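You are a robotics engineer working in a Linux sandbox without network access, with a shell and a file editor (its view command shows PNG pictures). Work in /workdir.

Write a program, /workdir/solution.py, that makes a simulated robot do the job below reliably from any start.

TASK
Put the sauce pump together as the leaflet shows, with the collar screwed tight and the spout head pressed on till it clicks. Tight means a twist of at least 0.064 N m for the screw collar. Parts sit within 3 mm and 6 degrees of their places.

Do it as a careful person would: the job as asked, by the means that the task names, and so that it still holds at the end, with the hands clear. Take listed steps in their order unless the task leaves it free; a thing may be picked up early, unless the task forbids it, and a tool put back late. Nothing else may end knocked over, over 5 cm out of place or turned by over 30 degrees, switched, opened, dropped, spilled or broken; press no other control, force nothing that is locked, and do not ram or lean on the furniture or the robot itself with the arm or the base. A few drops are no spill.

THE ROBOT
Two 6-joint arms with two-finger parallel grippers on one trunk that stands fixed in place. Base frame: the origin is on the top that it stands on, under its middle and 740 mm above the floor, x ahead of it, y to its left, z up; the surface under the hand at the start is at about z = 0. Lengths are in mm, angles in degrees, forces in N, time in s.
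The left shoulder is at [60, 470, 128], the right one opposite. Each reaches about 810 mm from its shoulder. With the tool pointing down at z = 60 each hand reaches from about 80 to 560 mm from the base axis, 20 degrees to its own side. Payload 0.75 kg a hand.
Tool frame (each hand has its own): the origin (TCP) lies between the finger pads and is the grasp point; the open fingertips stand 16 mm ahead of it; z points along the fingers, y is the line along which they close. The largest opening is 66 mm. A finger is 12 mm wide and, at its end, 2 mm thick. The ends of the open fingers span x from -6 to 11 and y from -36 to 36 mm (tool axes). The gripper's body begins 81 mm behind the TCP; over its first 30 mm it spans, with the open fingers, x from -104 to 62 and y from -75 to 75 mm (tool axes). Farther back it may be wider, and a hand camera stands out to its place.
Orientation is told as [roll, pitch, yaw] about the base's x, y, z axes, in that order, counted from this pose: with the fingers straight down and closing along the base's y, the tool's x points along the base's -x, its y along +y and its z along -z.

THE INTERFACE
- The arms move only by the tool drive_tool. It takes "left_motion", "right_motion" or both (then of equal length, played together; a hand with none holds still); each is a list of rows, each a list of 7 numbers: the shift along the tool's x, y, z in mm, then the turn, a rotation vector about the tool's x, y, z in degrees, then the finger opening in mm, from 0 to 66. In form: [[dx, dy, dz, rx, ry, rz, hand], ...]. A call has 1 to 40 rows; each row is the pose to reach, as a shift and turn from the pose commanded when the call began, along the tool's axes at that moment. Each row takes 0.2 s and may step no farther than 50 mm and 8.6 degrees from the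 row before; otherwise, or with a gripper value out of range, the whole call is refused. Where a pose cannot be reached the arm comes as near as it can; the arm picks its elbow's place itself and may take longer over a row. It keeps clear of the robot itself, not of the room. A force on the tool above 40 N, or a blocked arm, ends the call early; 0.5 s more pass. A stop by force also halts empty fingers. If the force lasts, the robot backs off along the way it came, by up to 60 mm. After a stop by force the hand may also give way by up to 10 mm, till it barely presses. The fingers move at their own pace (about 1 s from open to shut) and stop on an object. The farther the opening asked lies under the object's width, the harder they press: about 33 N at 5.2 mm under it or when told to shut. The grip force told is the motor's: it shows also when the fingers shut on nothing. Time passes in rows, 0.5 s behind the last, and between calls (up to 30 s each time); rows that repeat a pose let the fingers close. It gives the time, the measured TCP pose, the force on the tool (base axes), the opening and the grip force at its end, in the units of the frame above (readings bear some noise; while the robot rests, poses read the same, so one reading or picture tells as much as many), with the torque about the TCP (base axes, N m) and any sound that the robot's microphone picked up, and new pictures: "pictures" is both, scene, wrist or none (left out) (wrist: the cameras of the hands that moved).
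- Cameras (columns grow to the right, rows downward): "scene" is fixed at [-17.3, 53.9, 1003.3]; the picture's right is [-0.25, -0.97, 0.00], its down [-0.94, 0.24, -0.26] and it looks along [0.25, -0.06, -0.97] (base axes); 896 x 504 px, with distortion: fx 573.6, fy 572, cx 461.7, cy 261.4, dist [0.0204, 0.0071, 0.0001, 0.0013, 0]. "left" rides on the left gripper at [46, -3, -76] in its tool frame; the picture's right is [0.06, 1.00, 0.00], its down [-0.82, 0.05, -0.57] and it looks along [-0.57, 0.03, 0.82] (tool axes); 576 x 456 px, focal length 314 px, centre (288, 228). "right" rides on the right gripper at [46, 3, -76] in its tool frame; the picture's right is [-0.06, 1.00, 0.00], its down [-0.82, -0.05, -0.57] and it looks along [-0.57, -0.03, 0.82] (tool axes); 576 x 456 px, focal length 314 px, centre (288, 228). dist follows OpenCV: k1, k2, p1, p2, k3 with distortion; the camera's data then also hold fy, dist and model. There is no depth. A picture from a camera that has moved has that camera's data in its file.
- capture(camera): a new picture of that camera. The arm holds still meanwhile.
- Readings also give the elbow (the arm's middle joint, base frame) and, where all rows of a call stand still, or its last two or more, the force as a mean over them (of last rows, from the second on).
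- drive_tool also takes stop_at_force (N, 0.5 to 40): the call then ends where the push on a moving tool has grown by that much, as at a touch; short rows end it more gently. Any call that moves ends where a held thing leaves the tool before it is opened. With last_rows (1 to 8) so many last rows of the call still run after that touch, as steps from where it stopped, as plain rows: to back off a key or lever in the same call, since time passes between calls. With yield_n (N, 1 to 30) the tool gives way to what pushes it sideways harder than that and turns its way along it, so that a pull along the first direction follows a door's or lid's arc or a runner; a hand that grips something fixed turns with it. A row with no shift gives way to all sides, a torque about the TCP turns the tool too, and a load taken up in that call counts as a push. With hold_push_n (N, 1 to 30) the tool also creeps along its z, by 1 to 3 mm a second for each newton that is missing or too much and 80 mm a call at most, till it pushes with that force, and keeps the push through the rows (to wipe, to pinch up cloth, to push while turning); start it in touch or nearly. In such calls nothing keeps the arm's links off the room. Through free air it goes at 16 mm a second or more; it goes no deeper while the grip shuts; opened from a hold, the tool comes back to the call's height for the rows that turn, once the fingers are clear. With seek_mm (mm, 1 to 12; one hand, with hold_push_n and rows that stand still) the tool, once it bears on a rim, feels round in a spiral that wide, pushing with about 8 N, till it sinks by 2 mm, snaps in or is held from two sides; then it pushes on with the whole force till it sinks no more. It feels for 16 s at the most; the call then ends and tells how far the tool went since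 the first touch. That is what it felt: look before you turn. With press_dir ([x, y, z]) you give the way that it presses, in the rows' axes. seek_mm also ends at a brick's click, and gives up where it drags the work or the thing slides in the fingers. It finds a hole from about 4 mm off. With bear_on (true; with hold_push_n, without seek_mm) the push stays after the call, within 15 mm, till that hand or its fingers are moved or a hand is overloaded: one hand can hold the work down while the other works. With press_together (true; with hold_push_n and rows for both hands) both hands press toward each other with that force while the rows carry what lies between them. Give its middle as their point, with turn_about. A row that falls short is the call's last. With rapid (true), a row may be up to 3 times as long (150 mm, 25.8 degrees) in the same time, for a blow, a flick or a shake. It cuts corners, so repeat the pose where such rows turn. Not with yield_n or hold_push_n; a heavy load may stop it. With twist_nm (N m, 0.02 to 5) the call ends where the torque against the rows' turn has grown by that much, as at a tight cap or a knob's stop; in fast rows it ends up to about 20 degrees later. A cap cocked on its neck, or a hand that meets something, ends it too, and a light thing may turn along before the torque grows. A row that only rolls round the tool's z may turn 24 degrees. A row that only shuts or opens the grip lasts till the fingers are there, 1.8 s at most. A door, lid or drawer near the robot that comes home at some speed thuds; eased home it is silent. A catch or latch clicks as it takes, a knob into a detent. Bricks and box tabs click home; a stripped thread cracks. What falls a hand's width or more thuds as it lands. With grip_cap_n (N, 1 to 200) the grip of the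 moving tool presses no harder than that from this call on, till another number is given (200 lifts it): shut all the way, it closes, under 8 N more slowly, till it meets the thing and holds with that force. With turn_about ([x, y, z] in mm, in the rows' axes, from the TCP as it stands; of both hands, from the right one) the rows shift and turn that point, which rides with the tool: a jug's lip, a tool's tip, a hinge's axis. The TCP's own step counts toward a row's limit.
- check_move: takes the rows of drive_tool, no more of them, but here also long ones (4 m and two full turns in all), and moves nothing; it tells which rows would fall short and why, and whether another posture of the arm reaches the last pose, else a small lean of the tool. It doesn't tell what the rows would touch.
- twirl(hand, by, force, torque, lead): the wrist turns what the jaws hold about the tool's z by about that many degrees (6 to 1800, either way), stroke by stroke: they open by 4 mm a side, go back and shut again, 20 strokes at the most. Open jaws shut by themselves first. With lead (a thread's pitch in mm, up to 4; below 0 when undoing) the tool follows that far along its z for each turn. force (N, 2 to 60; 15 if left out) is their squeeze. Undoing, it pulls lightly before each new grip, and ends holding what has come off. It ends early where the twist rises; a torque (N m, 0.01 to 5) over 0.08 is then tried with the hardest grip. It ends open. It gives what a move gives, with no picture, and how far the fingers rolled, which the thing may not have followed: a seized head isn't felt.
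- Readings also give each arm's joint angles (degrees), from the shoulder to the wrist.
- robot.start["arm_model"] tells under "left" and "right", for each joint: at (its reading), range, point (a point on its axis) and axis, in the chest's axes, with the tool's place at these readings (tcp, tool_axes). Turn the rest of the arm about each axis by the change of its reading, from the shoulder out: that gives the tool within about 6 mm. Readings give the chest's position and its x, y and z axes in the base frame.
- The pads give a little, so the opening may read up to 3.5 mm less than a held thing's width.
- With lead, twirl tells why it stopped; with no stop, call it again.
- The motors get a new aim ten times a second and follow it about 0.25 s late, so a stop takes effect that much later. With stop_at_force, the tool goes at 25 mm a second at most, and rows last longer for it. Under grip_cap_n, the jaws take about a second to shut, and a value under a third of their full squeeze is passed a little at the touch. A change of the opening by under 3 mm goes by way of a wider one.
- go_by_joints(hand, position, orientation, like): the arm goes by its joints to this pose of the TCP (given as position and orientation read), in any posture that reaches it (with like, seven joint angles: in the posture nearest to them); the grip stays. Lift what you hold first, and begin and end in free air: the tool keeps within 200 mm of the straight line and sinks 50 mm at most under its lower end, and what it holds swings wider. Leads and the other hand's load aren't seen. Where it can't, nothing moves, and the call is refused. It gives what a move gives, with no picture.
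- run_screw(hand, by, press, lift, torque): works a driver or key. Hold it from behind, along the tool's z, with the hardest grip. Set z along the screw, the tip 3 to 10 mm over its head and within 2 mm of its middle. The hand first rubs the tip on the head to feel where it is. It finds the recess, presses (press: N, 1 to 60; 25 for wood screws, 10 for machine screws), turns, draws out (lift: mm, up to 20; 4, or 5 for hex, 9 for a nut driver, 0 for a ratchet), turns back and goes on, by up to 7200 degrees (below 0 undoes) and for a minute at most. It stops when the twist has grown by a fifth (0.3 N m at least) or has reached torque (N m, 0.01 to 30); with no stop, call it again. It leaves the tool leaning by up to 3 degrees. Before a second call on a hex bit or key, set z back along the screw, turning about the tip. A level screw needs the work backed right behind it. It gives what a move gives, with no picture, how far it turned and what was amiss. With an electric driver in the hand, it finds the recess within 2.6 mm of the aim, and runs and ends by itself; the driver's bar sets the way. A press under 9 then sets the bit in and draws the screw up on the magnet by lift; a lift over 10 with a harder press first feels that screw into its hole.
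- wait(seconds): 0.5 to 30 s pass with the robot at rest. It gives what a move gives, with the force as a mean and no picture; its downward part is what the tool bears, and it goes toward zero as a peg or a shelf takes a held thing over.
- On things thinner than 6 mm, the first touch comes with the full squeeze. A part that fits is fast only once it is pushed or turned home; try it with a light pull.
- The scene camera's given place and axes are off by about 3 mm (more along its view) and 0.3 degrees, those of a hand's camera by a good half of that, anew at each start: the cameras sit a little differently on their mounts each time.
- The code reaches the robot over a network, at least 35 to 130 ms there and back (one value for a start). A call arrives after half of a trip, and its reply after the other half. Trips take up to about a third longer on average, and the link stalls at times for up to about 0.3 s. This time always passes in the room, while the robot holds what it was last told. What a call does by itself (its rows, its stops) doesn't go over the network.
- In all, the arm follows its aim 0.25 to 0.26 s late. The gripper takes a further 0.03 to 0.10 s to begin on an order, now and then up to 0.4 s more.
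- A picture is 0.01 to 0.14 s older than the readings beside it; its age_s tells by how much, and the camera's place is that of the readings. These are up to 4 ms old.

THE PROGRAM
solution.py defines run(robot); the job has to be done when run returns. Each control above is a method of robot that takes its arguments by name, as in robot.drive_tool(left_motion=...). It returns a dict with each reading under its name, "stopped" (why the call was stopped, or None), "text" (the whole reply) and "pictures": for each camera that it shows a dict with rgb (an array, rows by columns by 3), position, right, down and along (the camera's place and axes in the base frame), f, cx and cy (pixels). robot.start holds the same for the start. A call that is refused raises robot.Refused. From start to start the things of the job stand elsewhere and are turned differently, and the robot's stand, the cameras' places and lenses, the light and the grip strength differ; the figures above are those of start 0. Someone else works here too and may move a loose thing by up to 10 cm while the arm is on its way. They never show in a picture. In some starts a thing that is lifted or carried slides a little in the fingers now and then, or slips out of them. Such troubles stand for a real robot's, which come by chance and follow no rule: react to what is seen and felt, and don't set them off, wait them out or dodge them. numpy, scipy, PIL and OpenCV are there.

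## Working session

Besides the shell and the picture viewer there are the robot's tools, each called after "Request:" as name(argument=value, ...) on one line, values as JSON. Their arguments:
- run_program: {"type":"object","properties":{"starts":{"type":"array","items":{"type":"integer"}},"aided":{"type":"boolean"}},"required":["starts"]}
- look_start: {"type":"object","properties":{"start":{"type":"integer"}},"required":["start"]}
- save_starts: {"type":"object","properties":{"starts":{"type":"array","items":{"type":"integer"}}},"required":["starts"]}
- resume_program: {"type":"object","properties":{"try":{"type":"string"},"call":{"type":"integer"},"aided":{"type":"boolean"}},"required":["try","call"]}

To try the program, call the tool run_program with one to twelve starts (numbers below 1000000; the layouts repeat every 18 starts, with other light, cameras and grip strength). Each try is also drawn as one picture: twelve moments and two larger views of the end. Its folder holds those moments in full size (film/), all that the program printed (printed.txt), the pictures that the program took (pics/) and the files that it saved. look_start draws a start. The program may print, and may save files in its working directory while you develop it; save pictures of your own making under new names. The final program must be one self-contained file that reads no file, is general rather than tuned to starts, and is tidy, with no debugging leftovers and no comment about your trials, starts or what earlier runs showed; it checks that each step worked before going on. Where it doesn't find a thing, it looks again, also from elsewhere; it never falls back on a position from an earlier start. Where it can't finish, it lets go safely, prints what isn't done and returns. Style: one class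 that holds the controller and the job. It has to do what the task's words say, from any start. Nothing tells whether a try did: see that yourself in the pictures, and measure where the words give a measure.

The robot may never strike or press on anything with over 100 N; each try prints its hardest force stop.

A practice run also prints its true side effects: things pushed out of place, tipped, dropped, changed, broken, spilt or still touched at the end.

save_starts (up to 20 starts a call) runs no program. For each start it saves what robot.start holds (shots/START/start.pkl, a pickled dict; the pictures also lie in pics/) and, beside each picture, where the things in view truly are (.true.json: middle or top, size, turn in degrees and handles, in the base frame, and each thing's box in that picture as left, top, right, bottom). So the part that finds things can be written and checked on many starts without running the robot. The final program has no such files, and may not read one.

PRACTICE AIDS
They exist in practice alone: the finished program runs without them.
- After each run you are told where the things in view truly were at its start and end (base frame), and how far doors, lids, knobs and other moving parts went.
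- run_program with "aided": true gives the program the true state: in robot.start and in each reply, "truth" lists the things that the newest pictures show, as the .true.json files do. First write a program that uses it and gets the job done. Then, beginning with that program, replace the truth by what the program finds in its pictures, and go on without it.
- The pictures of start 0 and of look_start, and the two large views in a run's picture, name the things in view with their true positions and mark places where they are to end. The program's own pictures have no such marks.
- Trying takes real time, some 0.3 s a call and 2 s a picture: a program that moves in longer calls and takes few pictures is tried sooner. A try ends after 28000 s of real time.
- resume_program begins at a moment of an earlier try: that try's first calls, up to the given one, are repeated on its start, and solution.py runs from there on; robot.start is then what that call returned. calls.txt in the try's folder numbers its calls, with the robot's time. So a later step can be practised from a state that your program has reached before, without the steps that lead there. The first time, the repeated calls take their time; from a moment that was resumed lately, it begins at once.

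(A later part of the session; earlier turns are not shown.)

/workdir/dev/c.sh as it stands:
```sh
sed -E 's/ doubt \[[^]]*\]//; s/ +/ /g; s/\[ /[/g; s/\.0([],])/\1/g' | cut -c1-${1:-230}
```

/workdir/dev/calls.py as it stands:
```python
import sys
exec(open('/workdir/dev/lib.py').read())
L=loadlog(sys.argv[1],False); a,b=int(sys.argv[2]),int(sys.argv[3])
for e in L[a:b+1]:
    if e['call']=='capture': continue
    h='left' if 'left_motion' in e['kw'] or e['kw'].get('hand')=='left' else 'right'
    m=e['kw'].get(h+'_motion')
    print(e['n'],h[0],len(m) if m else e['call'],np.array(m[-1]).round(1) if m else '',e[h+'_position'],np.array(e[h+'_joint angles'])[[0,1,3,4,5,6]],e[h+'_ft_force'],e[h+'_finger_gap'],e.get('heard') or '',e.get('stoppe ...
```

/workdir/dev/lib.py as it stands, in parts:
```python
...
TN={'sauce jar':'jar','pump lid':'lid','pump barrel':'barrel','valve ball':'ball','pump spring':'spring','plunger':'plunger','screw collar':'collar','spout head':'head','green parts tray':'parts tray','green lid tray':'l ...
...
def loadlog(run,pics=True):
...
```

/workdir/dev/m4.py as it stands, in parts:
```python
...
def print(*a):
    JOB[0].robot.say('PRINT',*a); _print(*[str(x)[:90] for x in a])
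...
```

```bash
cd /workdir && python dev/calls.py 027_start12 80 101 | sed -E 's/ +/ /g' | cut -c1-150 ; grep -E "plan" runs/027_start12/dev.txt | head -5; grep -m1 "upper arm" -A3 runs/027_start12/calls.txt | cut -c1-300; python - <<'E'
exec(open('/workdir/dev/lib.py').read())
L=loadlog('027_start12',False)
for n in (83,96): print(L[n]['right_elbow'])
S={}
for e in L:
    for t in e.get('truth') or []:
        if t['name'] not in TN: S[t['name'],tuple(t['centre'])]=t
for k,t in list(S.items())[:14]: print(k,t.get('size'),t.get('foot_top_z'))
E
```

```text
80 l 22 [-60.5 -62.5 26. -15.5 4. -88.7 66. ] [140.6, 128.3, 186.5] [ 80.3 -4.6 103.7 -6.4 75.6 55. ] [0.4, -0.5, 2.0] 63.4 
81 l 1 [ 0. 0. 0. 0. 0. 0. 66.] [140.6, 128.4, 186.4] [ 80.3 -4.6 103.7 -6.4 75.6 55. ] [-0.1, -0.4, 1.6] 63.4 
82 l 17 [-17.8 345.5 -84.3 0.6 6.4 -23.1 66. ] [297.4, 434.4, 262.7] [ 5.6 -22.6 106.1 3.5 95.9 2.5] [-4.5, -0.1, -5.2] 63.4 
83 r 18 [240.1 204.4 106.8 -0.9 -2.2 -79.3 53. ] [93.3, -250.6, 158.1] [ 83.9 -25.1 128. -2.9 76.3 14.3] [0.6, -2.7, -4.1] 53.0 stopped in row 18 (rig
84 r 5 [ -9.2 0.9 -35.5 -0.4 -1. 0.2 53. ] [94.8, -242.0, 193.0] [ 83.9 -25.1 121.4 -3. 82.2 14.2] [0.7, -1.1, -4.3] 53.0 
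85 r go_by_joints [94.6, -244.7, 195.8] [ 83.9 -25.1 120.8 -3. 83.5 14.3] [1.3, -3.2, -2.4] 53.0 
86 r 7 [ 15.5 39.2 50.1 -1.2 0.4 -39.1 53. ] [57.0, -242.8, 147.4] [ 92.7 -23.3 128.8 -2.3 73.9 -15.6] [-0.1, -0.1, 2.7] 53.0 
87 r 1 [ 0. 0. 0. 0. 0. 0. 53.] [57.0, -242.9, 147.3] [ 92.7 -23.3 128.8 -2.3 73.9 -15.6] [0.6, 0.3, 3.0] 53.0 
88 r 8 [ 0.2 -0.9 23.2 0.2 0.1 0.1 53. ] [57.9, -242.3, 124.7] [ 92.5 -21.7 132.1 -2.4 69. -15.6] [0.0, -0.7, 2.3] 53.0 
89 r 1 [ 0. 0. 0. 0. 0. 0. 53.] [57.9, -242.4, 124.6] [ 92.5 -21.7 132.1 -2.4 69. -15.6] [0.7, -0.5, 1.7] 53.0 
90 r 8 [ 0.1 0.1 -0.4 -0. -0. 0. 53. ] [57.8, -242.4, 125.1] [ 92.6 -21.8 132.1 -2.6 69.1 -15.7] [0.7, -0.1, 2.7] 53.0 
91 r 4 [-0.1 1.1 22. -0.1 -0. -0.2 53. ] [57.1, -241.8, 104.0] [ 92.8 -19.9 134.9 -2.6 64.5 -15.3] [0.3, 1.3, 2.6] 53.0 
92 r 1 [ 0. 0. 0. 0. 0. 0. 53.] [57.1, -241.9, 103.9] [ 92.8 -19.9 134.9 -2.6 64.5 -15.3] [-0.4, 0.4, 3.6] 53.0 
93 r 1 [0. 0. 0. 0. 0. 0. 0.] [56.5, -242.4, 103.4] [ 92.8 -19.8 135. -2.4 64.3 -15.5] [0.1, -3.9, 7.8] 31.2 
94 r 6 [ -3. -1.6 -40.2 0.7 -2. 0.4 0. ] [56.3, -242.7, 135.8] [ 92.9 -23.1 130.9 -2.4 71. -15.5] [0.2, 1.9, -5.1] 31.2 
95 r 1 [0. 0. 0. 0. 0. 0. 0.] [56.2, -242.5, 136.1] [ 92.9 -23.1 130.9 -2.4 71. -15.5] [0.3, 1.3, -5.1] 31.2 
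96 r 33 [-218.3 -145.2 28.7 1.3 2.2 60.3 0. ] [56.4, -241.0, 172.9] [ 92.9 -23.5 123.9 -2.4 79.9 -15.4] [-0.4, 0.6, 1.6] 31.2 stopped in row 5 (right 
97 r 1 [-1.3 -0.9 -6.2 0.4 -1.4 0. 0. ] [56.3, -240.7, 172.6] [ 92.9 -23.5 124. -2.4 79.8 -15.4] [-0.6, 4.7, -2.7] 31.2 
98 r 4 [ 0.1 -0.4 -34.5 0.3 -0.9 0.3 0. ] [56.3, -238.9, 199.4] [ 92.9 -23.5 118.9 -2.4 85.3 -15.5] [0.2, 13.3, -6.7] 31.2 
99 r go_by_joints [56.6, -242.0, 200.8] [ 92.9 -23.5 118.6 -2.3 86.6 -15.6] [0.1, -3.1, -4.8] 31.2 
100 r 28 [-221.8 -141.9 76.2 0.2 -1.4 60.1 0. ] [122.5, 14.8, 125.4] [83.8 27.4 70.6 -2.8 81.8 35.5] [0.1, -2.0, -0.3] 31.2 
101 r 8 [-0. -0.4 10.1 -0.2 0.2 0. 0. ] [125.1, 14.0, 115.8] [83.4 27.6 72.2 -2.7 79.9 35.3] [0.1, -1.5, 0.3] 31.2 
40 plan lid left 0.5 22 [ 51. -16. 148.   3.  49.  51.] [202.  98.  77.] t0.1
40 plan lid left 0.5 22 [ 51. -16. 148.   3.  49.  51.] [202.  98.  77.] t0.1
81 plan barrel none t0.5
81 plan barrel right 3.3 22 [ 92. -20. 135.  -2.  65.  14.] [120.  10.   0.] t1.3
85 plan barrel none t0.8
[51.8, -542.8, 425.0]
[62.9, -535.1, 427.1]
('teal t-shirt', (282.0, 583.0, 44.0)) None None
('glass cloth', (477.0, -257.0, 27.0)) None None
('sauce pump leaflet', (509.0, 134.0, 133.0)) [420.0, 193.0, 265.0] [0.0, 265.0]
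('detergent capsule', (21.0, -722.0, 296.0)) [140.0, 140.0, 175.0] [208.0, 383.0]
('box of nitrile gloves', (380.0, -800.0, 241.0)) [215.0, 122.0, 66.0] [208.0, 274.0]
('box of nitrile gloves', (520.0, -800.0, 241.0)) [215.0, 122.0, 66.0] [208.0, 274.0]
('sealed bin liner carton', (400.0, -810.0, 24.0)) [240.0, 180.0, 160.0] [-56.0, 104.0]
```

View /workdir/runs/027_start12/film.png

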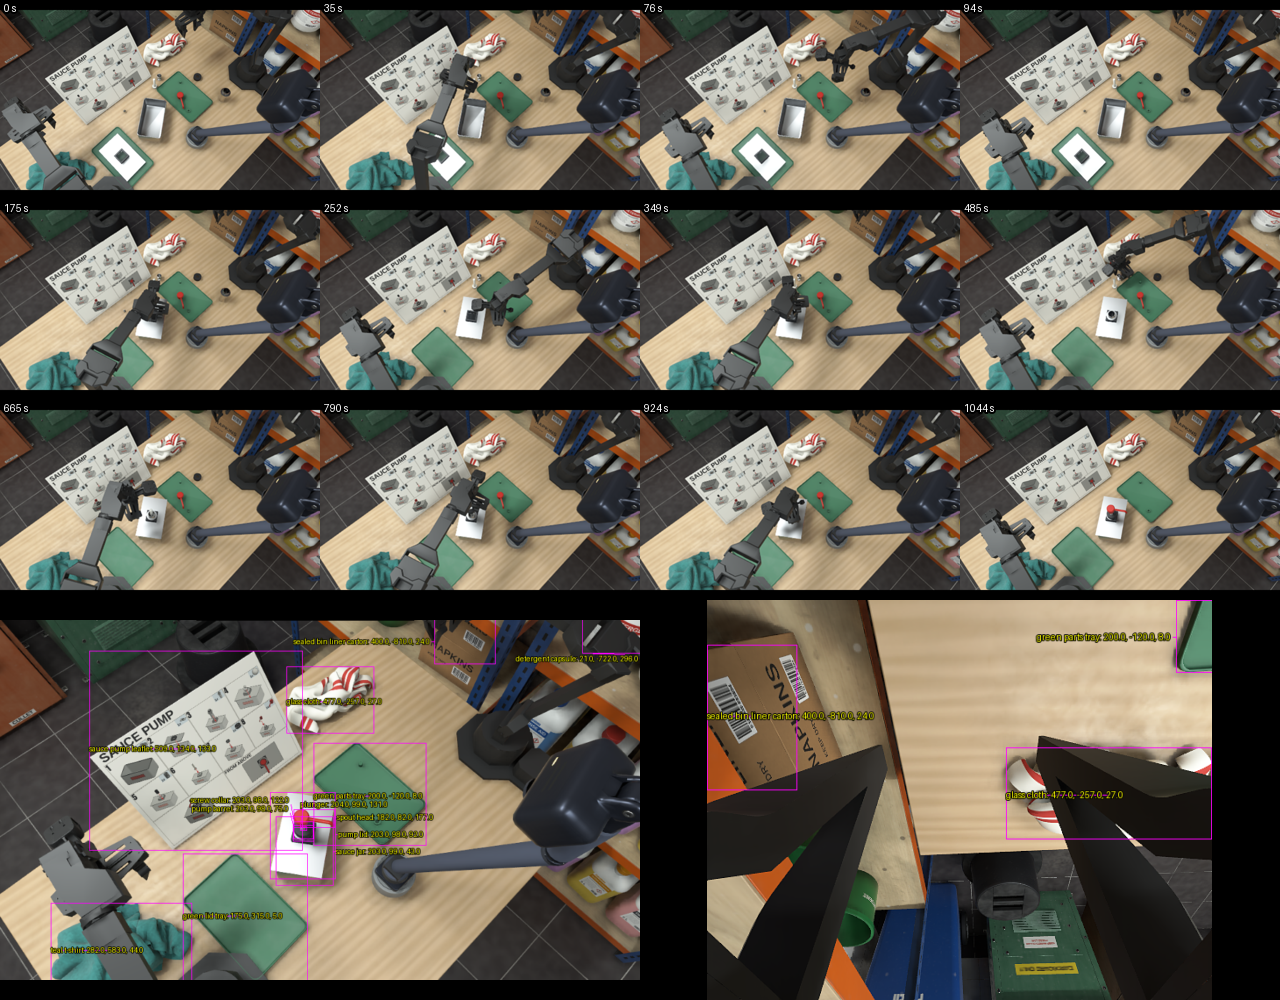

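```bash
cd /workdir && w(){ awk -v a=$2 -v b=$3 '$1>=a&&$1<=b' runs/027_start$1/dev.txt | grep -vE "${4:-zzz}|capture" | sed -E 's/ in \[[^]]*\]//; s/ by \[[^]]*\]//' | bash dev/c.sh ${5:-170}; }; echo 15; w 15 672 683 'zzz'|tail -5; echo 17; w 17 212 223|tail -6; echo 11; w 11 103 200 'ease' 230 | head -24; w 11 626 677 zzz 230
```

```text
15
678 pinch head gap 32.3
680 check_hold head m0.26 s76 at [279.2 -250.6 32.7] yaw-120 tilt0.7 head:[268, -268, 38] z[13, 63] yaw-29.0 tilt11
680 check_hold head m0.36 s76 at [279.7 -249.8 27.9] yaw-119 tilt3.7 head:[268, -268, 38] z[13, 63] yaw-29.0 tilt11
680 check_hold head m0.58 s77 at [282.5 -246.8 26.6] yaw-119 tilt11.0 head:[268, -268, 38] z[13, 63] yaw-29.0 tilt11
680 PRINT Setback: a pose was out of reach.
17
218 ease ball HOME h97.6 off [-0.4 0.5] [0.3 0.2] last [-0.3 0.8] Fz 3 2 2 0 2
220 >> drive_tool heard: thud
220 PRINT Setback: a pose was out of reach.
11
103 pinch barrel gap 30.7
105 check_hold barrel m0.61 s112 at [348.7 -246.6 31.5] yaw-33 tilt0.7 barrel:[347, -240, 82] z[31, 133] yaw-32.0 tilt1
106 >> drive_tool stopped in row 13 (right hand): the held thing left the tool; the commanded pose is now the measured one
106 PRINT Setback: stopped in row 13 (right hand): the held thing left the tool; the commanded pose is now the measured one.
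116 scan barrel 3 t0 [444 -304 52] y0 t0 m0.24 s212 | [392 -311 51] y0 t0 m0.22 s314 | barrel:[397, -344, 20] z[-15, 55] yaw15.0 tilt85
116 scan barrel 3 t5 [421 -98 13] y-94 t90 m0.36 s282 | [159 -77 15] y-180 t88 m0.34 s227 | barrel:[397, -344, 20] z[-15, 55] yaw15.0 tilt85
122 scan barrel 2 t0 [431 -77 25] y-90 t84 m0.42 s265 | [431 -95 25] y-90 t85 m0.37 s247 | barrel:[397, -344, 20] z[-15, 55] yaw15.0 tilt85
122 plan barrel none t0.0
122 plan barrel none t0.1
122 plan barrel none t0.0
122 PRINT Setback: no way was found to take the barrel.
130 scan barrel 3 t0 [591 26 49] y0 t0 m0.20 s147 | [343 -228 52] y-0 t0 m0.14 s107 | barrel:[397, -344, 20] z[-15, 55] yaw15.0 tilt85
130 scan barrel 3 t4 [426 -210 23] y30 t84 m0.22 s331 | [294 -226 23] y-1 t86 m0.23 s200 | barrel:[397, -344, 20] z[-15, 55] yaw15.0 tilt85
170 scan barrel 19 t7 [392 -323 49] y0 t0 m0.27 s460 | [340 459 52] y-0 t0 m0.29 s178 | barrel:[397, -344, 20] z[-15, 55] yaw15.0 tilt85
174 scan barrel 2 t0 [405 -315 52] y0 t0 m0.15 s289 | barrel:[397, -344, 20] z[-15, 55] yaw15.0 tilt85
179 scan barrel 2 t0 [332 444 53] y-0 t0 m0.12 s273 | barrel:[397, -344, 20] z[-15, 55] yaw15.0 tilt85
179 scan barrel 19 t88 [399 -351 20] y-70 t85 m0.54 s502 | [419 -359 22] y-70 t84 m0.33 s480 | barrel:[397, -344, 20] z[-15, 55] yaw15.0 tilt85
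184 scan barrel 2 t1 [399 -351 19] y-70 t85 m0.54 s301 | [420 -361 22] y-90 t84 m0.29 s294 | barrel:[397, -344, 20] z[-15, 55] yaw15.0 tilt85
184 plan barrel none t0.0
184 plan barrel right 13.5 22 [-12. 31. 105. 49. 86. -142.] [330. 0. 0.] t0.1
186 measure barrel m0.60 s106 at [385. -302.3 15.8] yaw-70 tilt84.8 barrel:[397, -344, 20] z[-15, 55] yaw15.0 tilt85
189 measure barrel m0.56 s97 at [385.5 -302. 15.9] yaw-70 tilt84.9 barrel:[397, -344, 20] z[-15, 55] yaw15.0 tilt85
194 measure barrel m0.51 s91 at [384.7 -301.7 16.1] yaw-69 tilt85.1 barrel:[397, -344, 20] z[-15, 55] yaw15.0 tilt85
195 pinch barrel gap 31.3
627 check_hold head m0.57 s80 at [266.9 -320.1 34.2] yaw-61 tilt0.5 head:[279, -337, 49] z[32, 66] yaw29.0 tilt1
628 >> drive_tool stopped in row 14 (right hand): the held thing left the tool; the commanded pose is now the measured one
628 PRINT Setback: stopped in row 14 (right hand): the held thing left the tool; the commanded pose is now the measured one.
638 scan head 3 t1 [313 -192 22] y74 t180 m0.15 s270 | head:[310, -165, 17] z[-9, 42] yaw134.0 tilt78
638 scan head 3 t10 [320 -198 21] y77 t89 m0.28 s230 | [313 -193 22] y75 t180 m0.16 s270 | head:[310, -165, 17] z[-9, 42] yaw134.0 tilt78
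642 scan head 2 t2 [312 -198 14] y75 t0 m0.41 s225 | [324 -200 23] y81 t87 m0.19 s239 | head:[310, -165, 17] z[-9, 42] yaw134.0 tilt78
642 plan head right 8.0 22 [54. 17. 108. -14. 62. 121.] [195. 60. 165.] t0.2
642 plan head right 5.6 22 [48. 15. 110. -1. 57. 4.] [330. 0. 0.] t0.3
642 plan head right 8.0 22 [54. 17. 108. -14. 62. 121.] [195. 60. 165.] t0.2
644 measure head m0.19 s124 at [310.7 -196. 2.4] yaw77 tilt0.0 head:[310, -165, 17] z[-9, 42] yaw134.0 tilt78
644 PRINT Setback: the head wasn't where it had been.
652 scan head 3 t2 [311 -198 11] y73 t0 m0.38 s345 | [462 -192 14] y-120 t0 m0.14 s398 | head:[310, -165, 17] z[-9, 42] yaw134.0 tilt78
656 scan head 2 t1 [312 -200 24] y75 t180 m0.18 s292 | head:[310, -165, 17] z[-9, 42] yaw134.0 tilt78
656 scan head 3 t16 [311 -198 11] y73 t0 m0.38 s345 | [316 -148 18] y-87 t89 m0.14 s386 | head:[310, -165, 17] z[-9, 42] yaw134.0 tilt78
660 scan head 2 t3 [304 -197 20] y73 t79 m0.44 s280 | [312 -199 24] y75 t180 m0.18 s292 | head:[310, -165, 17] z[-9, 42] yaw134.0 tilt78
660 plan head none t0.0
660 plan head none t0.0
660 plan head none t0.0
660 PRINT Setback: no way was found to take the head.
668 scan head 3 t2 [311 -199 11] y74 t0 m0.38 s345 | [461 -192 15] y146 t0 m0.12 s385 | head:[310, -165, 17] z[-9, 42] yaw134.0 tilt78
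672 scan head 2 t1 [312 -200 24] y76 t180 m0.18 s293 | head:[310, -165, 17] z[-9, 42] yaw134.0 tilt78
672 scan head 3 t14 [304 -196 19] y73 t79 m0.49 s382 | [312 -196 23] y74 t180 m0.17 s425 | head:[310, -165, 17] z[-9, 42] yaw134.0 tilt78
676 scan head 2 t1 [305 -197 20] y73 t79 m0.44 s283 | head:[310, -165, 17] z[-9, 42] yaw134.0 tilt78
676 plan head none t0.0
676 plan head none t0.0
676 plan head none t0.0
676 PRINT Setback: no way was found to take the head.
677 PRINT Not fitted: head
```

```bash
cd /workdir; wc -l src/*; cat dev/build.sh; cat src/10_head.py src/20_arm.py
```

```text
   91 src/10_head.py
   68 src/20_arm.py
  165 src/30_shapes.py
  320 src/40_vision.py
  416 src/50_job.py
  186 src/60_find.py
  322 src/70_steps.py
  122 src/80_work.py
    4 src/90_run.py
 1694 total
#!/bin/bash
cd /workdir
if [ -z "$1" ]; then cat src/[1-9]*.py > solution.py; else cat src/[1-8]*.py dev/wrap.py "$@" > solution.py; fi
python -c "compile(open('solution.py').read(),'s','exec')"
python dev/names.py
"""Puts the sauce pump together: lid, barrel, ball, spring, plunger, collar, spout head.

The arms' readings are some degrees off, so the program first calibrates both arms against the jar,
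the lid and the trays.  Things are found by fitting their outlines to the edges in the pictures.
Poses are 4x4 matrices in the base frame, lengths are in mm and angles in degrees.
"""
from types import SimpleNamespace as Record

import cv2
import numpy as np
from scipy.spatial.transform import Rotation

# ---------------------------------------------------------------- poses

X, Y, Z = np.eye(3)
DOWN = np.diag([-1.0, 1.0, -1.0])


def rot(vector):
    return cv2.Rodrigues(np.radians(np.asarray(vector, float)))[0]


def rotvec(matrix):
    return Rotation.from_matrix(matrix[:3, :3]).as_rotvec(degrees=True)


def frame(place=(0, 0, 0), axes=np.eye(3)):
    pose = np.eye(4)
    pose[:3, :3], pose[:3, 3] = axes, place
    return pose


def upright(place, yaw=0.0):
    return frame(place, rot(Z * yaw))


def inverse(pose):
    return frame(-pose[:3, :3].T @ pose[:3, 3], pose[:3, :3].T)


def carry(pose, points):
    return np.asarray(points, float) @ pose[:3, :3].T + pose[:3, 3]


def shifted(pose, by):
    return frame(pose[:3, 3] + by, pose[:3, :3])


def turned(pose, turns):
    """The pose turned about the vertical through its origin by each of these angles."""
    return [frame(pose[:3, 3], rot(Z * turn) @ pose[:3, :3]) for turn in turns]


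def nudged(pose, step):
    """The pose turned about its own origin by step[:3] and shifted by step[3:], in base axes."""
    return frame(pose[:3, 3] + step[3:], rot(step[:3]) @ pose[:3, :3])


def step_between(first, second):
    return np.r_[rotvec(second[:3, :3] @ first[:3, :3].T), second[:3, 3] - first[:3, 3]]


def heading(vector):
    return np.degrees(np.arctan2(vector[1], vector[0]))


def yaw_of(pose):
    return heading(pose[:3, 0])


def tilt_of(pose):
    return np.degrees(np.arccos(np.clip(pose[2, 2], -1, 1)))


def wrap(angle, period=360.0):
    return (angle + period / 2) % period - period / 2


def length(vector):
    return np.linalg.norm(vector, axis=-1)


def unit(vector):
    return vector / (length(vector)[..., None] + 1e-12)


def pointing(yaw, pitch=0.0):
    """Tool axes with the camera looking toward yaw; a positive pitch makes it look more steeply down."""
    return rot(Z * yaw) @ rot(Y * pitch) @ DOWN


# ---------------------------------------------------------------- the arms

SIDE = {"left": 1, "right": -1}
SHOULDER = {"left": np.array([60.0, 470.0, 128.0]), "right": np.array([60.0, -470.0, 128.0])}
UPPER_ARM, FOREARM, HAND = np.array([59.55, 0.0, 300.0]), 300.0, 199.7
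MOUNT = {"left": frame([46.4, -2.9, -76.6], rot([-28.07, -26.45, 83.63])),
         "right": frame([46.5, 2.9, -76.2], rot([-26.87, -28.54, 90.22]))}
# An arm's errors: six joint zeros, three sags, the foot's tilt and shift, the camera's turn and shift.
ERROR_SPREAD = np.array([1, 1, 1, 2.5, 2.5, 2.5, .3, .3, .3, .4, .4, 4, 4, 5, .25, .25, .25, 1.5, 1.5, 1.5])
MOUNT_ERRORS = slice(14, 20)


def chain(hand, joints):
    """The tool's pose at these joint angles, and each joint's axis and a point on it."""
    spin = -SIDE[hand] * Z
    links = ((spin, SHOULDER[hand]), (Y, 0 * Z), (Y, UPPER_ARM), (spin, FOREARM * Z), (Y, 0 * Z), (spin, 0 * Z))
    axes, place, lines, points = np.eye(3), np.zeros(3), [], []
    for angle, (axis, link) in zip(joints, links):
        place = place + axes @ link
        lines.append(axes @ axis)
        points.append(place)
        axes = axes @ rot(axis * angle)
    return frame(place + HAND * axes[:, 2], axes), np.array(lines), np.array(points)


def joints_for(hand, pose):
    """Joint angles that give this pose with the elbow up, or None if it is out of reach."""
    wrist = pose[:3, 3] - HAND * pose[:3, 2] - SHOULDER[hand]
    upper, crank = length(UPPER_ARM), np.arctan2(UPPER_ARM[0], UPPER_ARM[2])
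    cosine = (wrist @ wrist - upper ** 2 - FOREARM ** 2) / (2 * upper * FOREARM)
    if abs(cosine) > 1:
        return None
    bend = np.arccos(cosine)
    lean = np.arctan2(length(wrist[:2]), wrist[2]) - np.arctan2(FOREARM * np.sin(bend), upper + FOREARM * cosine)
    swing, shoulder, elbow = heading(wrist), np.degrees(lean - crank), np.degrees(bend + crank)
    rest = (rot(Z * swing) @ rot(Y * (shoulder + elbow))).T @ pose[:3, :3]
    roll = wrap(heading(rest[:, 2]), 180)
    rest = rot(-Z * roll) @ rest
    pitch = np.degrees(np.arctan2(rest[0, 2], rest[2, 2]))
    side = -SIDE[hand]
    return np.array([side * swing, shoulder, elbow, side * roll, pitch, side * yaw_of(rot(-Y * pitch) @ rest)])


def joint_twists(lines, points, about):
    """Turn and shift of a point on the hand for one degree of each joint, as columns."""
    return np.hstack([lines, np.radians(np.cross(lines, about - points))]).T


def gravity_torques(pose, lines, points):
    masses = ((1, .8, (points[1] + points[2]) / 2), (2, .8, .4 * points[2] + .6 * points[4]),
              (4, .9, carry(pose, [-15, 0, -130])))
    return np.array([sum(mass * 9.81e-3 * np.cross(Z, place - points[j]) @ lines[j]
                         for link, mass, place in masses if link >= j) for j in (1, 2, 4)])


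def arm_error(hand, joints, errors):
    """The motion that takes the tool's pose as read to its true pose, and the twists of the arm's errors."""
    read, lines, points = chain(hand, joints)
    torques = gravity_torques(read, lines, points) - [5.0, 2.5, 0.0]
    bent = joints + errors[:6]
    bent[[1, 2, 4]] += errors[6:9] * torques
    true, lines, points = chain(hand, bent)
    foot = frame(SHOULDER[hand] + errors[11:14], rot([*errors[9:11], 0])) @ frame(-SHOULDER[hand])
    twists = joint_twists(lines, points, np.zeros(3))
    tilts = joint_twists(np.eye(3)[:2], SHOULDER[hand], np.zeros(3))
    return foot @ true @ inverse(read), np.hstack([twists, twists[:, [1, 2, 4]] * torques, tilts, np.eye(6)[:, 3:]])
```

```bash
cd /workdir; cat src/50_job.py
```

```text
# ---------------------------------------------------------------- the hands and the job's measures

# What the joints' commands must lead by: always, and in the direction in which they move.
SAG = np.array([0, -.95, -.4, 0, -.12, 0])
FRICTION = np.array([.2, .65, .45, .25, .25, .15])
GIVE = np.array([0, .0126, .0126, 0, .0126, 0])  # degrees for each newton, at a lever of one mm a degree
RUN_UP = np.array([.6, -.9, -.7, .7, .8, .7])
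LOWEST_JOINTS, HIGHEST_JOINTS = np.array([-165, -90, 22, -100, 8, -168]), np.array([165, 66, 160, 100, 120, 168])
ELBOW_OVERHANG = 78.0
PARK = {hand: frame([300, 440 * side, 260], pointing(0)) for hand, side in SIDE.items()}
OTHER = {"left": "right", "right": "left"}
OPEN = 66.0

# The hand as balls in tool axes (x, y, z, radius); a finger's y counts from its inner face.
FINGER_BALLS = np.array([[0, 1, 14.5, 1.6], [7.3, 1, 14.5, 1.6], [-1, 3.5, 7, 3.5], [7, 3.5, 7, 3.5], [-3, 6, -2, 5],
                         [7, 6, -2, 5], [-7, 11, -14, 8], [8, 11, -14, 8], [-12, 15, -30, 11], [11, 15, -30, 11],
                         [-15, 19, -48, 14], [14, 19, -48, 14], [0, 20, -68, 16]])
PALM_BALLS = np.array([[0, y, -88, 22] for y in range(-60, 61, 24)] + [[50, 0, -82, 15], [32, 0, -84, 10]]
                      + [[x, y, z, 22] for x, z in ((-92, -116), (-65, -125)) for y in (-12, 12)]
                      + [[0, 0, z, 42] for z in (-125, -165, -205)])
PINCH = np.array([3.6, 0, 9.0])

# Where a part may be pinched: height on its axis, width there, and the tool's leans from that axis.
# The earlier ways are the better ones.
PINCHES = {"lid": [(21.5, 49.6, (0, 10, 20))],
           "barrel": [(95.5, 31, (0, 12, 25)), (50, 32, (45, 60))],
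           "ball": [(9.5, 16, (0, 15, 30, 45))],
           "spring": [(21.5, 24.6, (0, 12, 25)), (29, 24.6, (0, 12, 25)), (22, 24.6, (45, 60))],
           "plunger": [(68, 11.6, (0, 12, 25)), (40, 11.6, (45, 60))],
           "collar": [(10, 42, (0, 15, 30))],
           "head": [(23, 33.7, (0, 12, 25))]}

# The parts in the leaflet's order: what each goes on, the height of its foot on that, and its turns that fit;
# then, counted from that seat, the heights at which it passes a rim and at which it is let go or pressed.
ANY_TURN = range(0, 360, 30)
FITS = {"lid": Record(base="jar", seat=77, turns=(0, 180), rims=(8,), release=0, lean=10),
        "barrel": Record(base="lid", seat=-53, turns=(0, 90, 180, 270), rims=(82, 16), release=0, lean=12),
        "ball": Record(base="barrel", seat=4, turns=ANY_TURN, rims=(98,), release=100, lean=30),
        "spring": Record(base="barrel", seat=28, turns=ANY_TURN, rims=(74, 66), release=63, lean=12),
        "plunger": Record(base="barrel", seat=64, turns=ANY_TURN, rims=(38,), release=0, lean=12),
        "collar": Record(base="plunger", seat=25, turns=ANY_TURN, rims=(61, 12.5), release=6, lean=0),
        "head": Record(base="plunger", seat=71.3, turns=(-90,), rims=(15,), release=6, lean=12)}
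# How a part may have come to rest other than upright: its axis' tilt and its roll about that axis.
TUMBLES = {"barrel": [(84.5, 0)], "spring": [(90, 0)], "plunger": [(95.5, 0)], "collar": [(180, 0), (90, 0)],
           "head": [(180, 0), (90, 80), (90, -80)]}
LARGE, SMALL = ("lid", "lid tray", "parts tray", "jar"), ("collar", "head", "barrel", "plunger", "spring", "ball")
TABLE, BEHIND_TABLE = np.array([[-70, -440], [550, 440]]), np.array([[420, -250], [720, 350]])
LEAST_MATCH, SURE_MATCH, ATTEMPTS = .33, .42, 7
# Where the left hand looks to see its half of the table, and from which turn and pitch.
SURVEY = ((270, 300, 20, 25), (270, 300, -70, 5), (130, 240, -50, 20), (60, 150, 0, 15), (250, 110, -70, 15),
          (270, 100, 20, -5), (300, 60, -10, 30), (300, 130, 100, 10), (420, 220, 30, 10))
FLOORS = {"lid tray": ((83, 128), 4.0), "parts tray": ((83, 128), 4.0), "lid": ((98, 58), 11.8)}
SPRING_FLATS, THREAD_PITCH, TURNING_HEIGHT = 10, 3.0, 22.0
TIGHT_TWIST = .17  # N m as read: the twist that the collar needs, the wrist's own friction and a margin
# The shifts and turns with which a part is tried, one after the other.
HOPS = [(*radius * rot(Z * turn) @ X, twist)
        for radius, turn, twist in ((0, 0, 0), (0, 0, 0), (1.3, 180, 3), (1.3, 0, -3), (1.3, 120, 0), (1.3, 300, 0),
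                                    (1.3, 240, -3), (1.3, 60, 3), (2.5, 180, 0), (2.5, 0, 0), (2.5, 90, 0), (2.5, 270, 0))]
SWIVELS = {"head": range(0, 360, 4), "lid": range(-30, 31, 3)}
HELD = (.7, 1, 1, .7, .4, .7)
DROPPED = ("ball", "spring")


def within_limits(joints):
    """Whether the arm can take these joint angles with its elbow still over the table."""
    if joints is None or (joints < LOWEST_JOINTS).any() or (joints > HIGHEST_JOINTS).any():
        return False
    swing, shoulder = np.radians(joints[:2])
    return (UPPER_ARM[0] * np.cos(shoulder) + UPPER_ARM[2] * np.sin(shoulder)) * np.sin(swing) > -ELBOW_OVERHANG


def looking_at(point, yaw, pitch, distance):
    """The tool's pose from which the hand's camera sees the point between the fingertips."""
    axes = pointing(yaw, pitch)
    return frame(point - axes @ (np.array([46, 0, -76]) + distance * unit(np.array([-.5, 0, .87]))), axes)


def hand_balls(gap):
    finger = FINGER_BALLS + [0, gap / 2, 0, 0]
    return np.vstack([np.stack([finger, finger * [1, -1, 1, 1]], 1).reshape(-1, 4), PALM_BALLS])


def hand_bottom(pose):
    balls = hand_balls(OPEN)
    return (carry(pose, balls[:, :3])[:, 2] - balls[:, 3]).min()


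def extremes(form, pose):
    """The lowest and the highest point of a shape in this pose."""
    heights = [carry(pose, form.ball * Z)[2] + side * form.ball for side in (1, -1)] * bool(form.ball)
    for low, high in form.blocks:
        reach = abs(pose[2, :3]) @ (high - low) / 2
        heights += [carry(pose, (low + high) / 2)[2] + side * reach for side in (1, -1)]
    for part in form.rods:
        reach = part.radius * np.sqrt(max(0.0, 1 - (pose[2, :3] @ part.axis) ** 2))
        heights += [carry(pose, part.start + part.axis * along)[2] + side * reach
                    for along in (0, part.span) for side in (1, -1)]
    return min(heights), max(heights)


def resting(name, tilt=0, roll=0, turns=(0,)):
    """Poses in which a thing rests on the table with its middle over the origin."""
    pose = frame(axes=rot(Y * tilt) @ rot(Z * roll)) @ frame(-Z * np.mean(extremes(SHAPES[name], frame())))
    return [upright(-Z * extremes(SHAPES[name], pose)[0], turn) @ pose for turn in turns]


def rests(name, fallen):
    """The poses with which to scan the table for a thing, and those to try at the likeliest places."""
    if name not in SMALL:
        every = resting(name, -61, 0, range(-30, 30, 2)) if name == "leaflet" else resting(name, 0, 0, range(0, 180, 3))
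        every = [shifted(pose, 4 * Z * (name == "lid")) for pose in every]
        return every[::2], every
    first = [frame(), frame(7 * Z)] if name == "ball" else [frame()]
    every = resting(name, turns=range(0, 360, 10)) if name == "head" else list(first)
    for tilt, roll in TUMBLES.get(name, ()):
        if fallen or tilt == 180:
            poses = resting(name, tilt, roll, range(0, 360, 10) if name == "head" or tilt < 180 else (0,))
            first, every = first + poses[::2] * (tilt < 180), every + poses
    return first, every


def backed(pose, distance):
    return shifted(pose, -distance * pose[:3, 2])


def middle_of(body):
    return carry(body.pose, Z * np.mean(extremes(body.shape, frame())))


def around(place, reach):
    return place[:2] + np.array([[-reach], [reach]])


def spread_of(body, height=1.0):
    """How far a thing at rest may be from its guess: turns, then shifts."""
    tilt = .1 if abs(body.pose[2, 2]) > .999 else 3
    return tilt, tilt, 3, 5, 5, height


def body_of(name, pose, spread=(.1, .1, 3, 5, 5, .3)):
    return Record(name=name, shape=SHAPES[name], pose=pose, guess=pose, spread=np.array(spread, float), hand=None,
                  match=0.0, seen=0.0, lost=False)


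class PumpJob:
    """The controller and the job.  A step that goes wrong raises RuntimeError, and is then begun anew."""

    def __init__(self, robot):
        self.robot = robot
        self.errors = {"left": 0 * ERROR_SPREAD, "right": 0 * ERROR_SPREAD, "scene": 0 * SCENE_SPREAD}
        self.things, self.fixtures, self.built = {}, {"stand": body_of("stand", frame())}, ["jar"]
        self.heard, self.failed_grasps, self.setbacks, self.fitter, self.tight = "", [], 0, "left", False
        self.note(robot.start)
        self.command = dict(self.read)
        self.goal = dict(self.joints)
        self.way = {hand: np.zeros(6) for hand in SIDE}
        self.trim = {hand: np.zeros(6) for hand in SIDE}
        self.opening = {hand: OPEN for hand in SIDE}

    # ------------------------------------------------------------ readings and pictures

    def note(self, reply):
        self.reply = reply
        self.heard += str(reply.get("heard") or "")
        self.read = {hand: frame(reply[hand + "_position"], Rotation.from_euler(
            "xyz", reply[hand + "_orientation"], degrees=True).as_matrix() @ DOWN) for hand in SIDE}
        self.joints = {hand: np.array(reply[hand + "_joint angles"], float)[[0, 1, 3, 4, 5, 6]] for hand in SIDE}
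        return reply

    def tool(self, hand):
        return arm_error(hand, self.joints[hand], self.errors[hand])[0] @ self.read[hand]

    def gap(self, hand):
        return self.reply[hand + "_finger_gap"]

    def look(self, camera):
        if camera in SIDE:
            reply, gap = self.drive(camera, self.leading(camera, [self.goal[camera]]), "wrist"), self.gap(camera)
        else:
            reply, gap = self.robot.capture(camera=camera), None
        view = make_view(camera, reply["pictures"][camera], self.read, self.joints, gap)
        set_camera(view, self.errors)
        return view

    def held(self, hand):
        return next((body for body in self.things.values() if body.hand == hand), None)

    def world_pose(self, body):
        return self.tool(body.hand) @ body.pose if body.hand else body.pose

    def solids(self):
        return [body for body in self.things.values() if body.shape is not TRAY and not body.lost]

    # ------------------------------------------------------------ moving

    def joints_to(self, hand, pose):
        """The readings at which the tool truly has this pose, or None if the arm can't take it."""
        joints = joints_for(hand, shifted(pose, -25 * unit(pose[:3, 3] - SHOULDER[hand])))
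        for _ in range(3):
            if joints is not None:
                joints = joints_for(hand, inverse(arm_error(hand, joints, self.errors[hand])[0]) @ pose)
        return joints if within_limits(joints) else None

    def reach(self, hand, pose):
        joints = self.joints_to(hand, pose)
        if joints is None:
            raise RuntimeError("a pose was out of reach")
        return joints

    def restart_from_readings(self, hand):
        self.command[hand], self.goal[hand], self.way[hand] = self.read[hand], self.joints[hand], np.zeros(6)

    def reset_aim(self, hand):
        """Makes the pose that the arm is told known again; the hand has to be in free air."""
        position, orientation, joints = (self.reply[f"{hand}_{key}"] for key in ("position", "orientation", "joint angles"))
        self.restart_from_readings(hand)
        self.trim[hand] = np.zeros(6)
        self.note(self.robot.go_by_joints(hand=hand, position=np.add(position, 8 * Z).tolist(), orientation=orientation,
                                          like=joints))
        self.command[hand] = shifted(self.command[hand], 8 * Z)

    def drive(self, hand, commands, pictures="none", **options):
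        """Plays commanded joint angles, one row each or more where the step is long."""
        poses = [self.command[hand]]
        for joints in commands:
            last, step = poses[-1], step_between(poses[-1], chain(hand, joints)[0])
            count = int(max(length(step[:3]) / 8, length(step[3:]) / 46)) + 1
            poses += [nudged(last, step * k / count) for k in range(1, count + 1)]
        for first in range(1, len(poses), 40):
            steps = [inverse(self.command[hand]) @ pose for pose in poses[first:first + 40]]
            rows = [[*step[:3, 3].tolist(), *rotvec(step).tolist(), self.opening[hand]] for step in steps]
            self.note(self.robot.drive_tool(**{hand + "_motion": rows}, pictures=pictures, **options))
            self.command[hand] = poses[first + len(rows) - 1]
            if self.reply["stopped"]:
                self.restart_from_readings(hand)
                raise RuntimeError(self.reply["stopped"])
        return self.reply

    def leading(self, hand, path):
        """The commands that make the joints follow this path against their friction."""
        commands = []
        for joints in path:
            change = (joints - self.goal[hand]) / .06
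            self.way[hand] = (self.way[hand] + change * (abs(change) > .15)).clip(-1, 1)
            self.goal[hand] = joints
            commands.append(joints + SAG + self.trim[hand] + FRICTION * self.way[hand])
        return commands

    def line_to(self, hand, start, end, pace):
        """Joint angles along a straight line of the tool, at most pace mm apart."""
        first, last = chain(hand, start)[0][:3, 3], chain(hand, end)[0][:3, 3]
        count = int(max(length(last - first) / pace, length(end - start) / min(6.0, pace / 2))) + 1
        path = []
        for share in np.arange(1, count) / count:
            between = start + share * (end - start)
            straight = joints_for(hand, frame(first + share * (last - first), chain(hand, between)[0][:3, :3]))
            path.append(straight if within_limits(straight) and abs(straight - between).max() < 40 else between)
        return path + [end]

    def move(self, hand, *poses, pace=32.0):
        """Takes the tool along straight lines through these poses."""
        path = [self.goal[hand]]
        for pose in poses:
            path += self.line_to(hand, path[-1], self.reach(hand, pose), pace)
        self.drive(hand, self.leading(hand, path[1:] + path[-1:]))

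    def settle(self, hand, pose, tolerance=.5):
        """Brings the tool exactly to a pose in free air; each try comes from a little above and aside."""
        end = self.reach(hand, pose)
        for gain in (.9, .6, .6, .6, .6):
            path = self.line_to(hand, self.goal[hand], end + RUN_UP, 25)
            commands = self.leading(hand, path + [end + RUN_UP * share for share in (1, .7, .4, .15, 0, 0)])
            self.way[hand][[0, 3, 5]] = 0
            self.drive(hand, commands + self.leading(hand, [end]))
            miss = step_between(self.tool(hand), pose)
            miss = max(length(miss[3:5]), abs(miss[5]) / 2, length(miss[:3]))
            if miss < tolerance:
                return
            self.trim[hand] = (self.trim[hand] + gain * (end - self.joints[hand])).clip(-1.5, 1.5)
        if miss > 4:
            self.reset_aim(hand)
            raise RuntimeError("the hand didn't get to its pose")

    def steer(self, hand, path):
        """Follows a path of joint angles, and corrects the commands to come by a part of the miss."""
        self.drive(hand, self.leading(hand, path))
        self.trim[hand] = (self.trim[hand] + .3 * (self.goal[hand] - self.joints[hand])).clip(-1.5, 1.5)

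    def grip(self, hand, opening, squeeze=200):
        self.opening[hand] = float(min(opening, OPEN))
        self.drive(hand, self.leading(hand, [self.goal[hand]]), grip_cap_n=squeeze)

    def ceiling(self, start, end):
        """The height above which nothing stands between two places, even if a loose part was moved meanwhile."""
        way = np.linspace(start[:2], end[:2], 20)
        return max([105.0 * ("barrel" not in self.built), 40.0]
                   + [extremes(body.shape, body.pose)[1] for body in self.things.values() if not body.hand
                      and (body.name not in self.built or length(way - body.pose[:2, 3]).min() < 190)])

    def climb(self, hand, pose, height):
        """Poses from this one up to a height: straight up where the arm can, and away from the camera's pole."""
        poses = [pose]
        while poses[-1][2, 3] < height - 3:
            up = shifted(poses[-1], Z * min(30.0, height - poses[-1][2, 3]))
            outward = (up[:3, 3] - SHOULDER[hand]) * [1, 1, 0]
            aside = (shifted(up, unit(outward) * np.sign(350 - length(outward)) * by) for by in range(0, 160, 6))
            poses.append(next((one for one in aside if self.joints_to(hand, one) is not None), up))
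        clear = shifted(poses[-1], X * (150 - poses[-1][0, 3]))
        return poses + [clear] * bool(length(poses[-1][:2, 3]) < 150 and self.joints_to(hand, clear) is not None)

    def go_over(self, hand, pose):
        """Goes up till hand and load clear everything, across, and down to the pose."""
        here, load = chain(hand, self.goal[hand])[0], self.held(hand)
        here = arm_error(hand, self.goal[hand], self.errors[hand])[0] @ here
        hanging = max(one[2, 3] - min(hand_bottom(one), extremes(load.shape, one @ load.pose)[0] if load else np.inf)
                      for one in (here, pose))
        height = self.ceiling(here[:3, 3], pose[:3, 3]) + 20 + hanging
        self.move(hand, *self.climb(hand, here, height)[1:], *self.climb(hand, pose, height)[::-1])
        miss = step_between(self.tool(hand), pose)
        if length(miss[:3]) > 5 or length(miss[3:]) > 16:
            self.reset_aim(hand)
            raise RuntimeError("the arm fell short")

    def park(self, hand):
        if length(self.tool(hand)[:3, 3] - PARK[hand][:3, 3]) > 50:
            self.go_over(hand, PARK[hand])

    # ------------------------------------------------------------ planning

    def floor_at(self, places, part=None):
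        """The height of what a part would stand on at these places."""
        heights = 0.0 * places[..., 2]
        for name, (half_size, top) in FLOORS.items():
            body = self.things.get(name)
            if body and body is not part and not body.hand and not body.lost:
                inside = (abs(carry(inverse(body.pose), places)[..., :2]) < half_size).all(-1)
                heights = np.maximum(heights, inside * (top + body.pose[2, 3] * (name == "lid")))
        return heights

    def room(self, poses, gap, without=()):
        """The least room that the hand has in these poses, counted more strictly for its bulky parts."""
        balls = hand_balls(gap)
        centres = np.array([carry(pose, balls[:, :3]) for pose in poses])
        margins = balls[:, 3] + (-balls[:, 2] / 12).clip(0, 6)
        rooms = [20 * ((centres[..., 2] - margins).min() - self.floor_at(poses[0][:3, 3]))]
        for body in (*self.things.values(), *self.fixtures.values()):
            if body.name not in without and not body.hand and not body.lost:
                gaps = clearance(body.shape, carry(inverse(body.pose), centres)) - margins
                rooms.append(gaps.min() * (2 if body.shape is TRAY else 1))
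        return min(rooms)

    def strain(self, hand, pose):
        """A cost for how awkward a pose is for the arm; infinite where it can't take it."""
        joints = joints_for(hand, pose)
        if joints is None or not 45 < joints[2] < 115 or joints[4] > 105:
            joints = self.joints_to(hand, pose)
        if not within_limits(joints) or joints[2] < 30 or abs(joints[5]) > 160:
            return np.inf
        return (max(0.0, 50 - joints[2]) / 14) ** 2 + (joints[5] / 110) ** 4 + (joints[3] / 50) ** 2

    def grasps(self, part, most_lean):
        """Ways to take a part with the jaws level: the tool's pose in the part's frame, the width, a cost."""
        for rank, (height, width, leans) in enumerate(PINCHES[part.name]):
            for lean in {side * one for one in leans for side in (1, -1) if one <= most_lean}:
                for turn in range(0, 360, 90 if part.name == "lid" else 15):
                    grasp = frame(height * Z, pointing(turn, lean)) @ frame(-PINCH)
                    taking = part.pose @ grasp
                    if abs(taking[2, 1]) > .3 or taking[2, 2] > -.45 or part.name == "head" and abs(wrap(turn, 180)) > 45:
                        continue
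                    failures = sum(length(step_between(taking, other)) < 25 for other in self.failed_grasps)
                    yield grasp, width, 2 * rank + abs(lean) / 8 + 10 * abs(taking[2, 1]) + 5 * failures

    def plan(self, part, goals, most_lean, headroom):
        """The easiest hand, grasp and goal with which to take a part to one of the goals, or None."""
        best, options = Record(cost=100.0, hand=None), []
        for grasp, width, cost in self.grasps(part, most_lean):
            for hand in SIDE:
                taking = part.pose @ grasp
                strain = sum(self.strain(hand, one) for one in (taking, backed(taking, 45), shifted(taking, 30 * Z))) / 2
                options.append((cost + strain, hand, grasp, width))
        for cost, hand, grasp, width in sorted(options, key=lambda option: option[0]):
            if cost >= best.cost:
                break
            way = [backed(part.pose @ grasp, back) for back in (0, 20, 45)]
            way += [shifted(way[-1], Z * up) for up in (30, 60, 100)]
            spare, room = max(((spare, self.room(way, min(OPEN, width + spare), [part.name])) for spare in (22, 14, 8)),
                              key=lambda one: min(one[1], 8) + one[0] / 5)
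            if room < .5:
                continue
            cost += (22 - spare) / 5 + 12 / (room + .5)
            for goal, extra in goals:
                if cost + extra < best.cost and length(goal[:2, 3] - SHOULDER[hand][:2]) < 680:
                    way = [goal @ grasp, shifted(goal @ grasp, Z * headroom), backed(goal @ grasp, 45)]
                    total = cost + extra + self.strain(hand, way[1]) * (3 if headroom else 1)
                    if total < best.cost and self.strain(hand, way[0]) + self.strain(hand, way[2]) < np.inf:
                        total += 12 / max(.01, self.room(way, width + 14, [part.name, *self.built * (headroom > 0)]))
                        if total < best.cost:
                            best = Record(cost=total, hand=hand, grasp=grasp, goal=goal, width=width, spare=spare)
        return best if best.hand else None

    def free_spots(self, part):
        """The roomiest places to stand a part on that both arms reach, each with a cost."""
        spots = np.array([[x, y, 0.0] for x in range(110, 420, 10) for y in range(-100, 110, 10)])
        spots[:, 2] = self.floor_at(spots, part)
        worth = np.full(len(spots), 70.0)
        for other in (*self.things.values(), *self.fixtures.values()):
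            if other is not part and not other.lost:
                gaps = clearance(other.shape, carry(inverse(self.world_pose(other)), spots + 5 * Z))
                worth = np.minimum(worth, 3 * (gaps - 22) if other.shape is TRAY else gaps - 20)
        farthest = np.max([length(spots[:, :2] - SHOULDER[hand][:2]) for hand in SIDE], 0)
        worth -= .8 * (farthest - 515).clip(0)
        for _ in range(6):
            spot = spots[worth.argmax()]
            yield spot, (70 - worth.max()) / 12
            worth[length(spots - spot) < 35] = -np.inf
```

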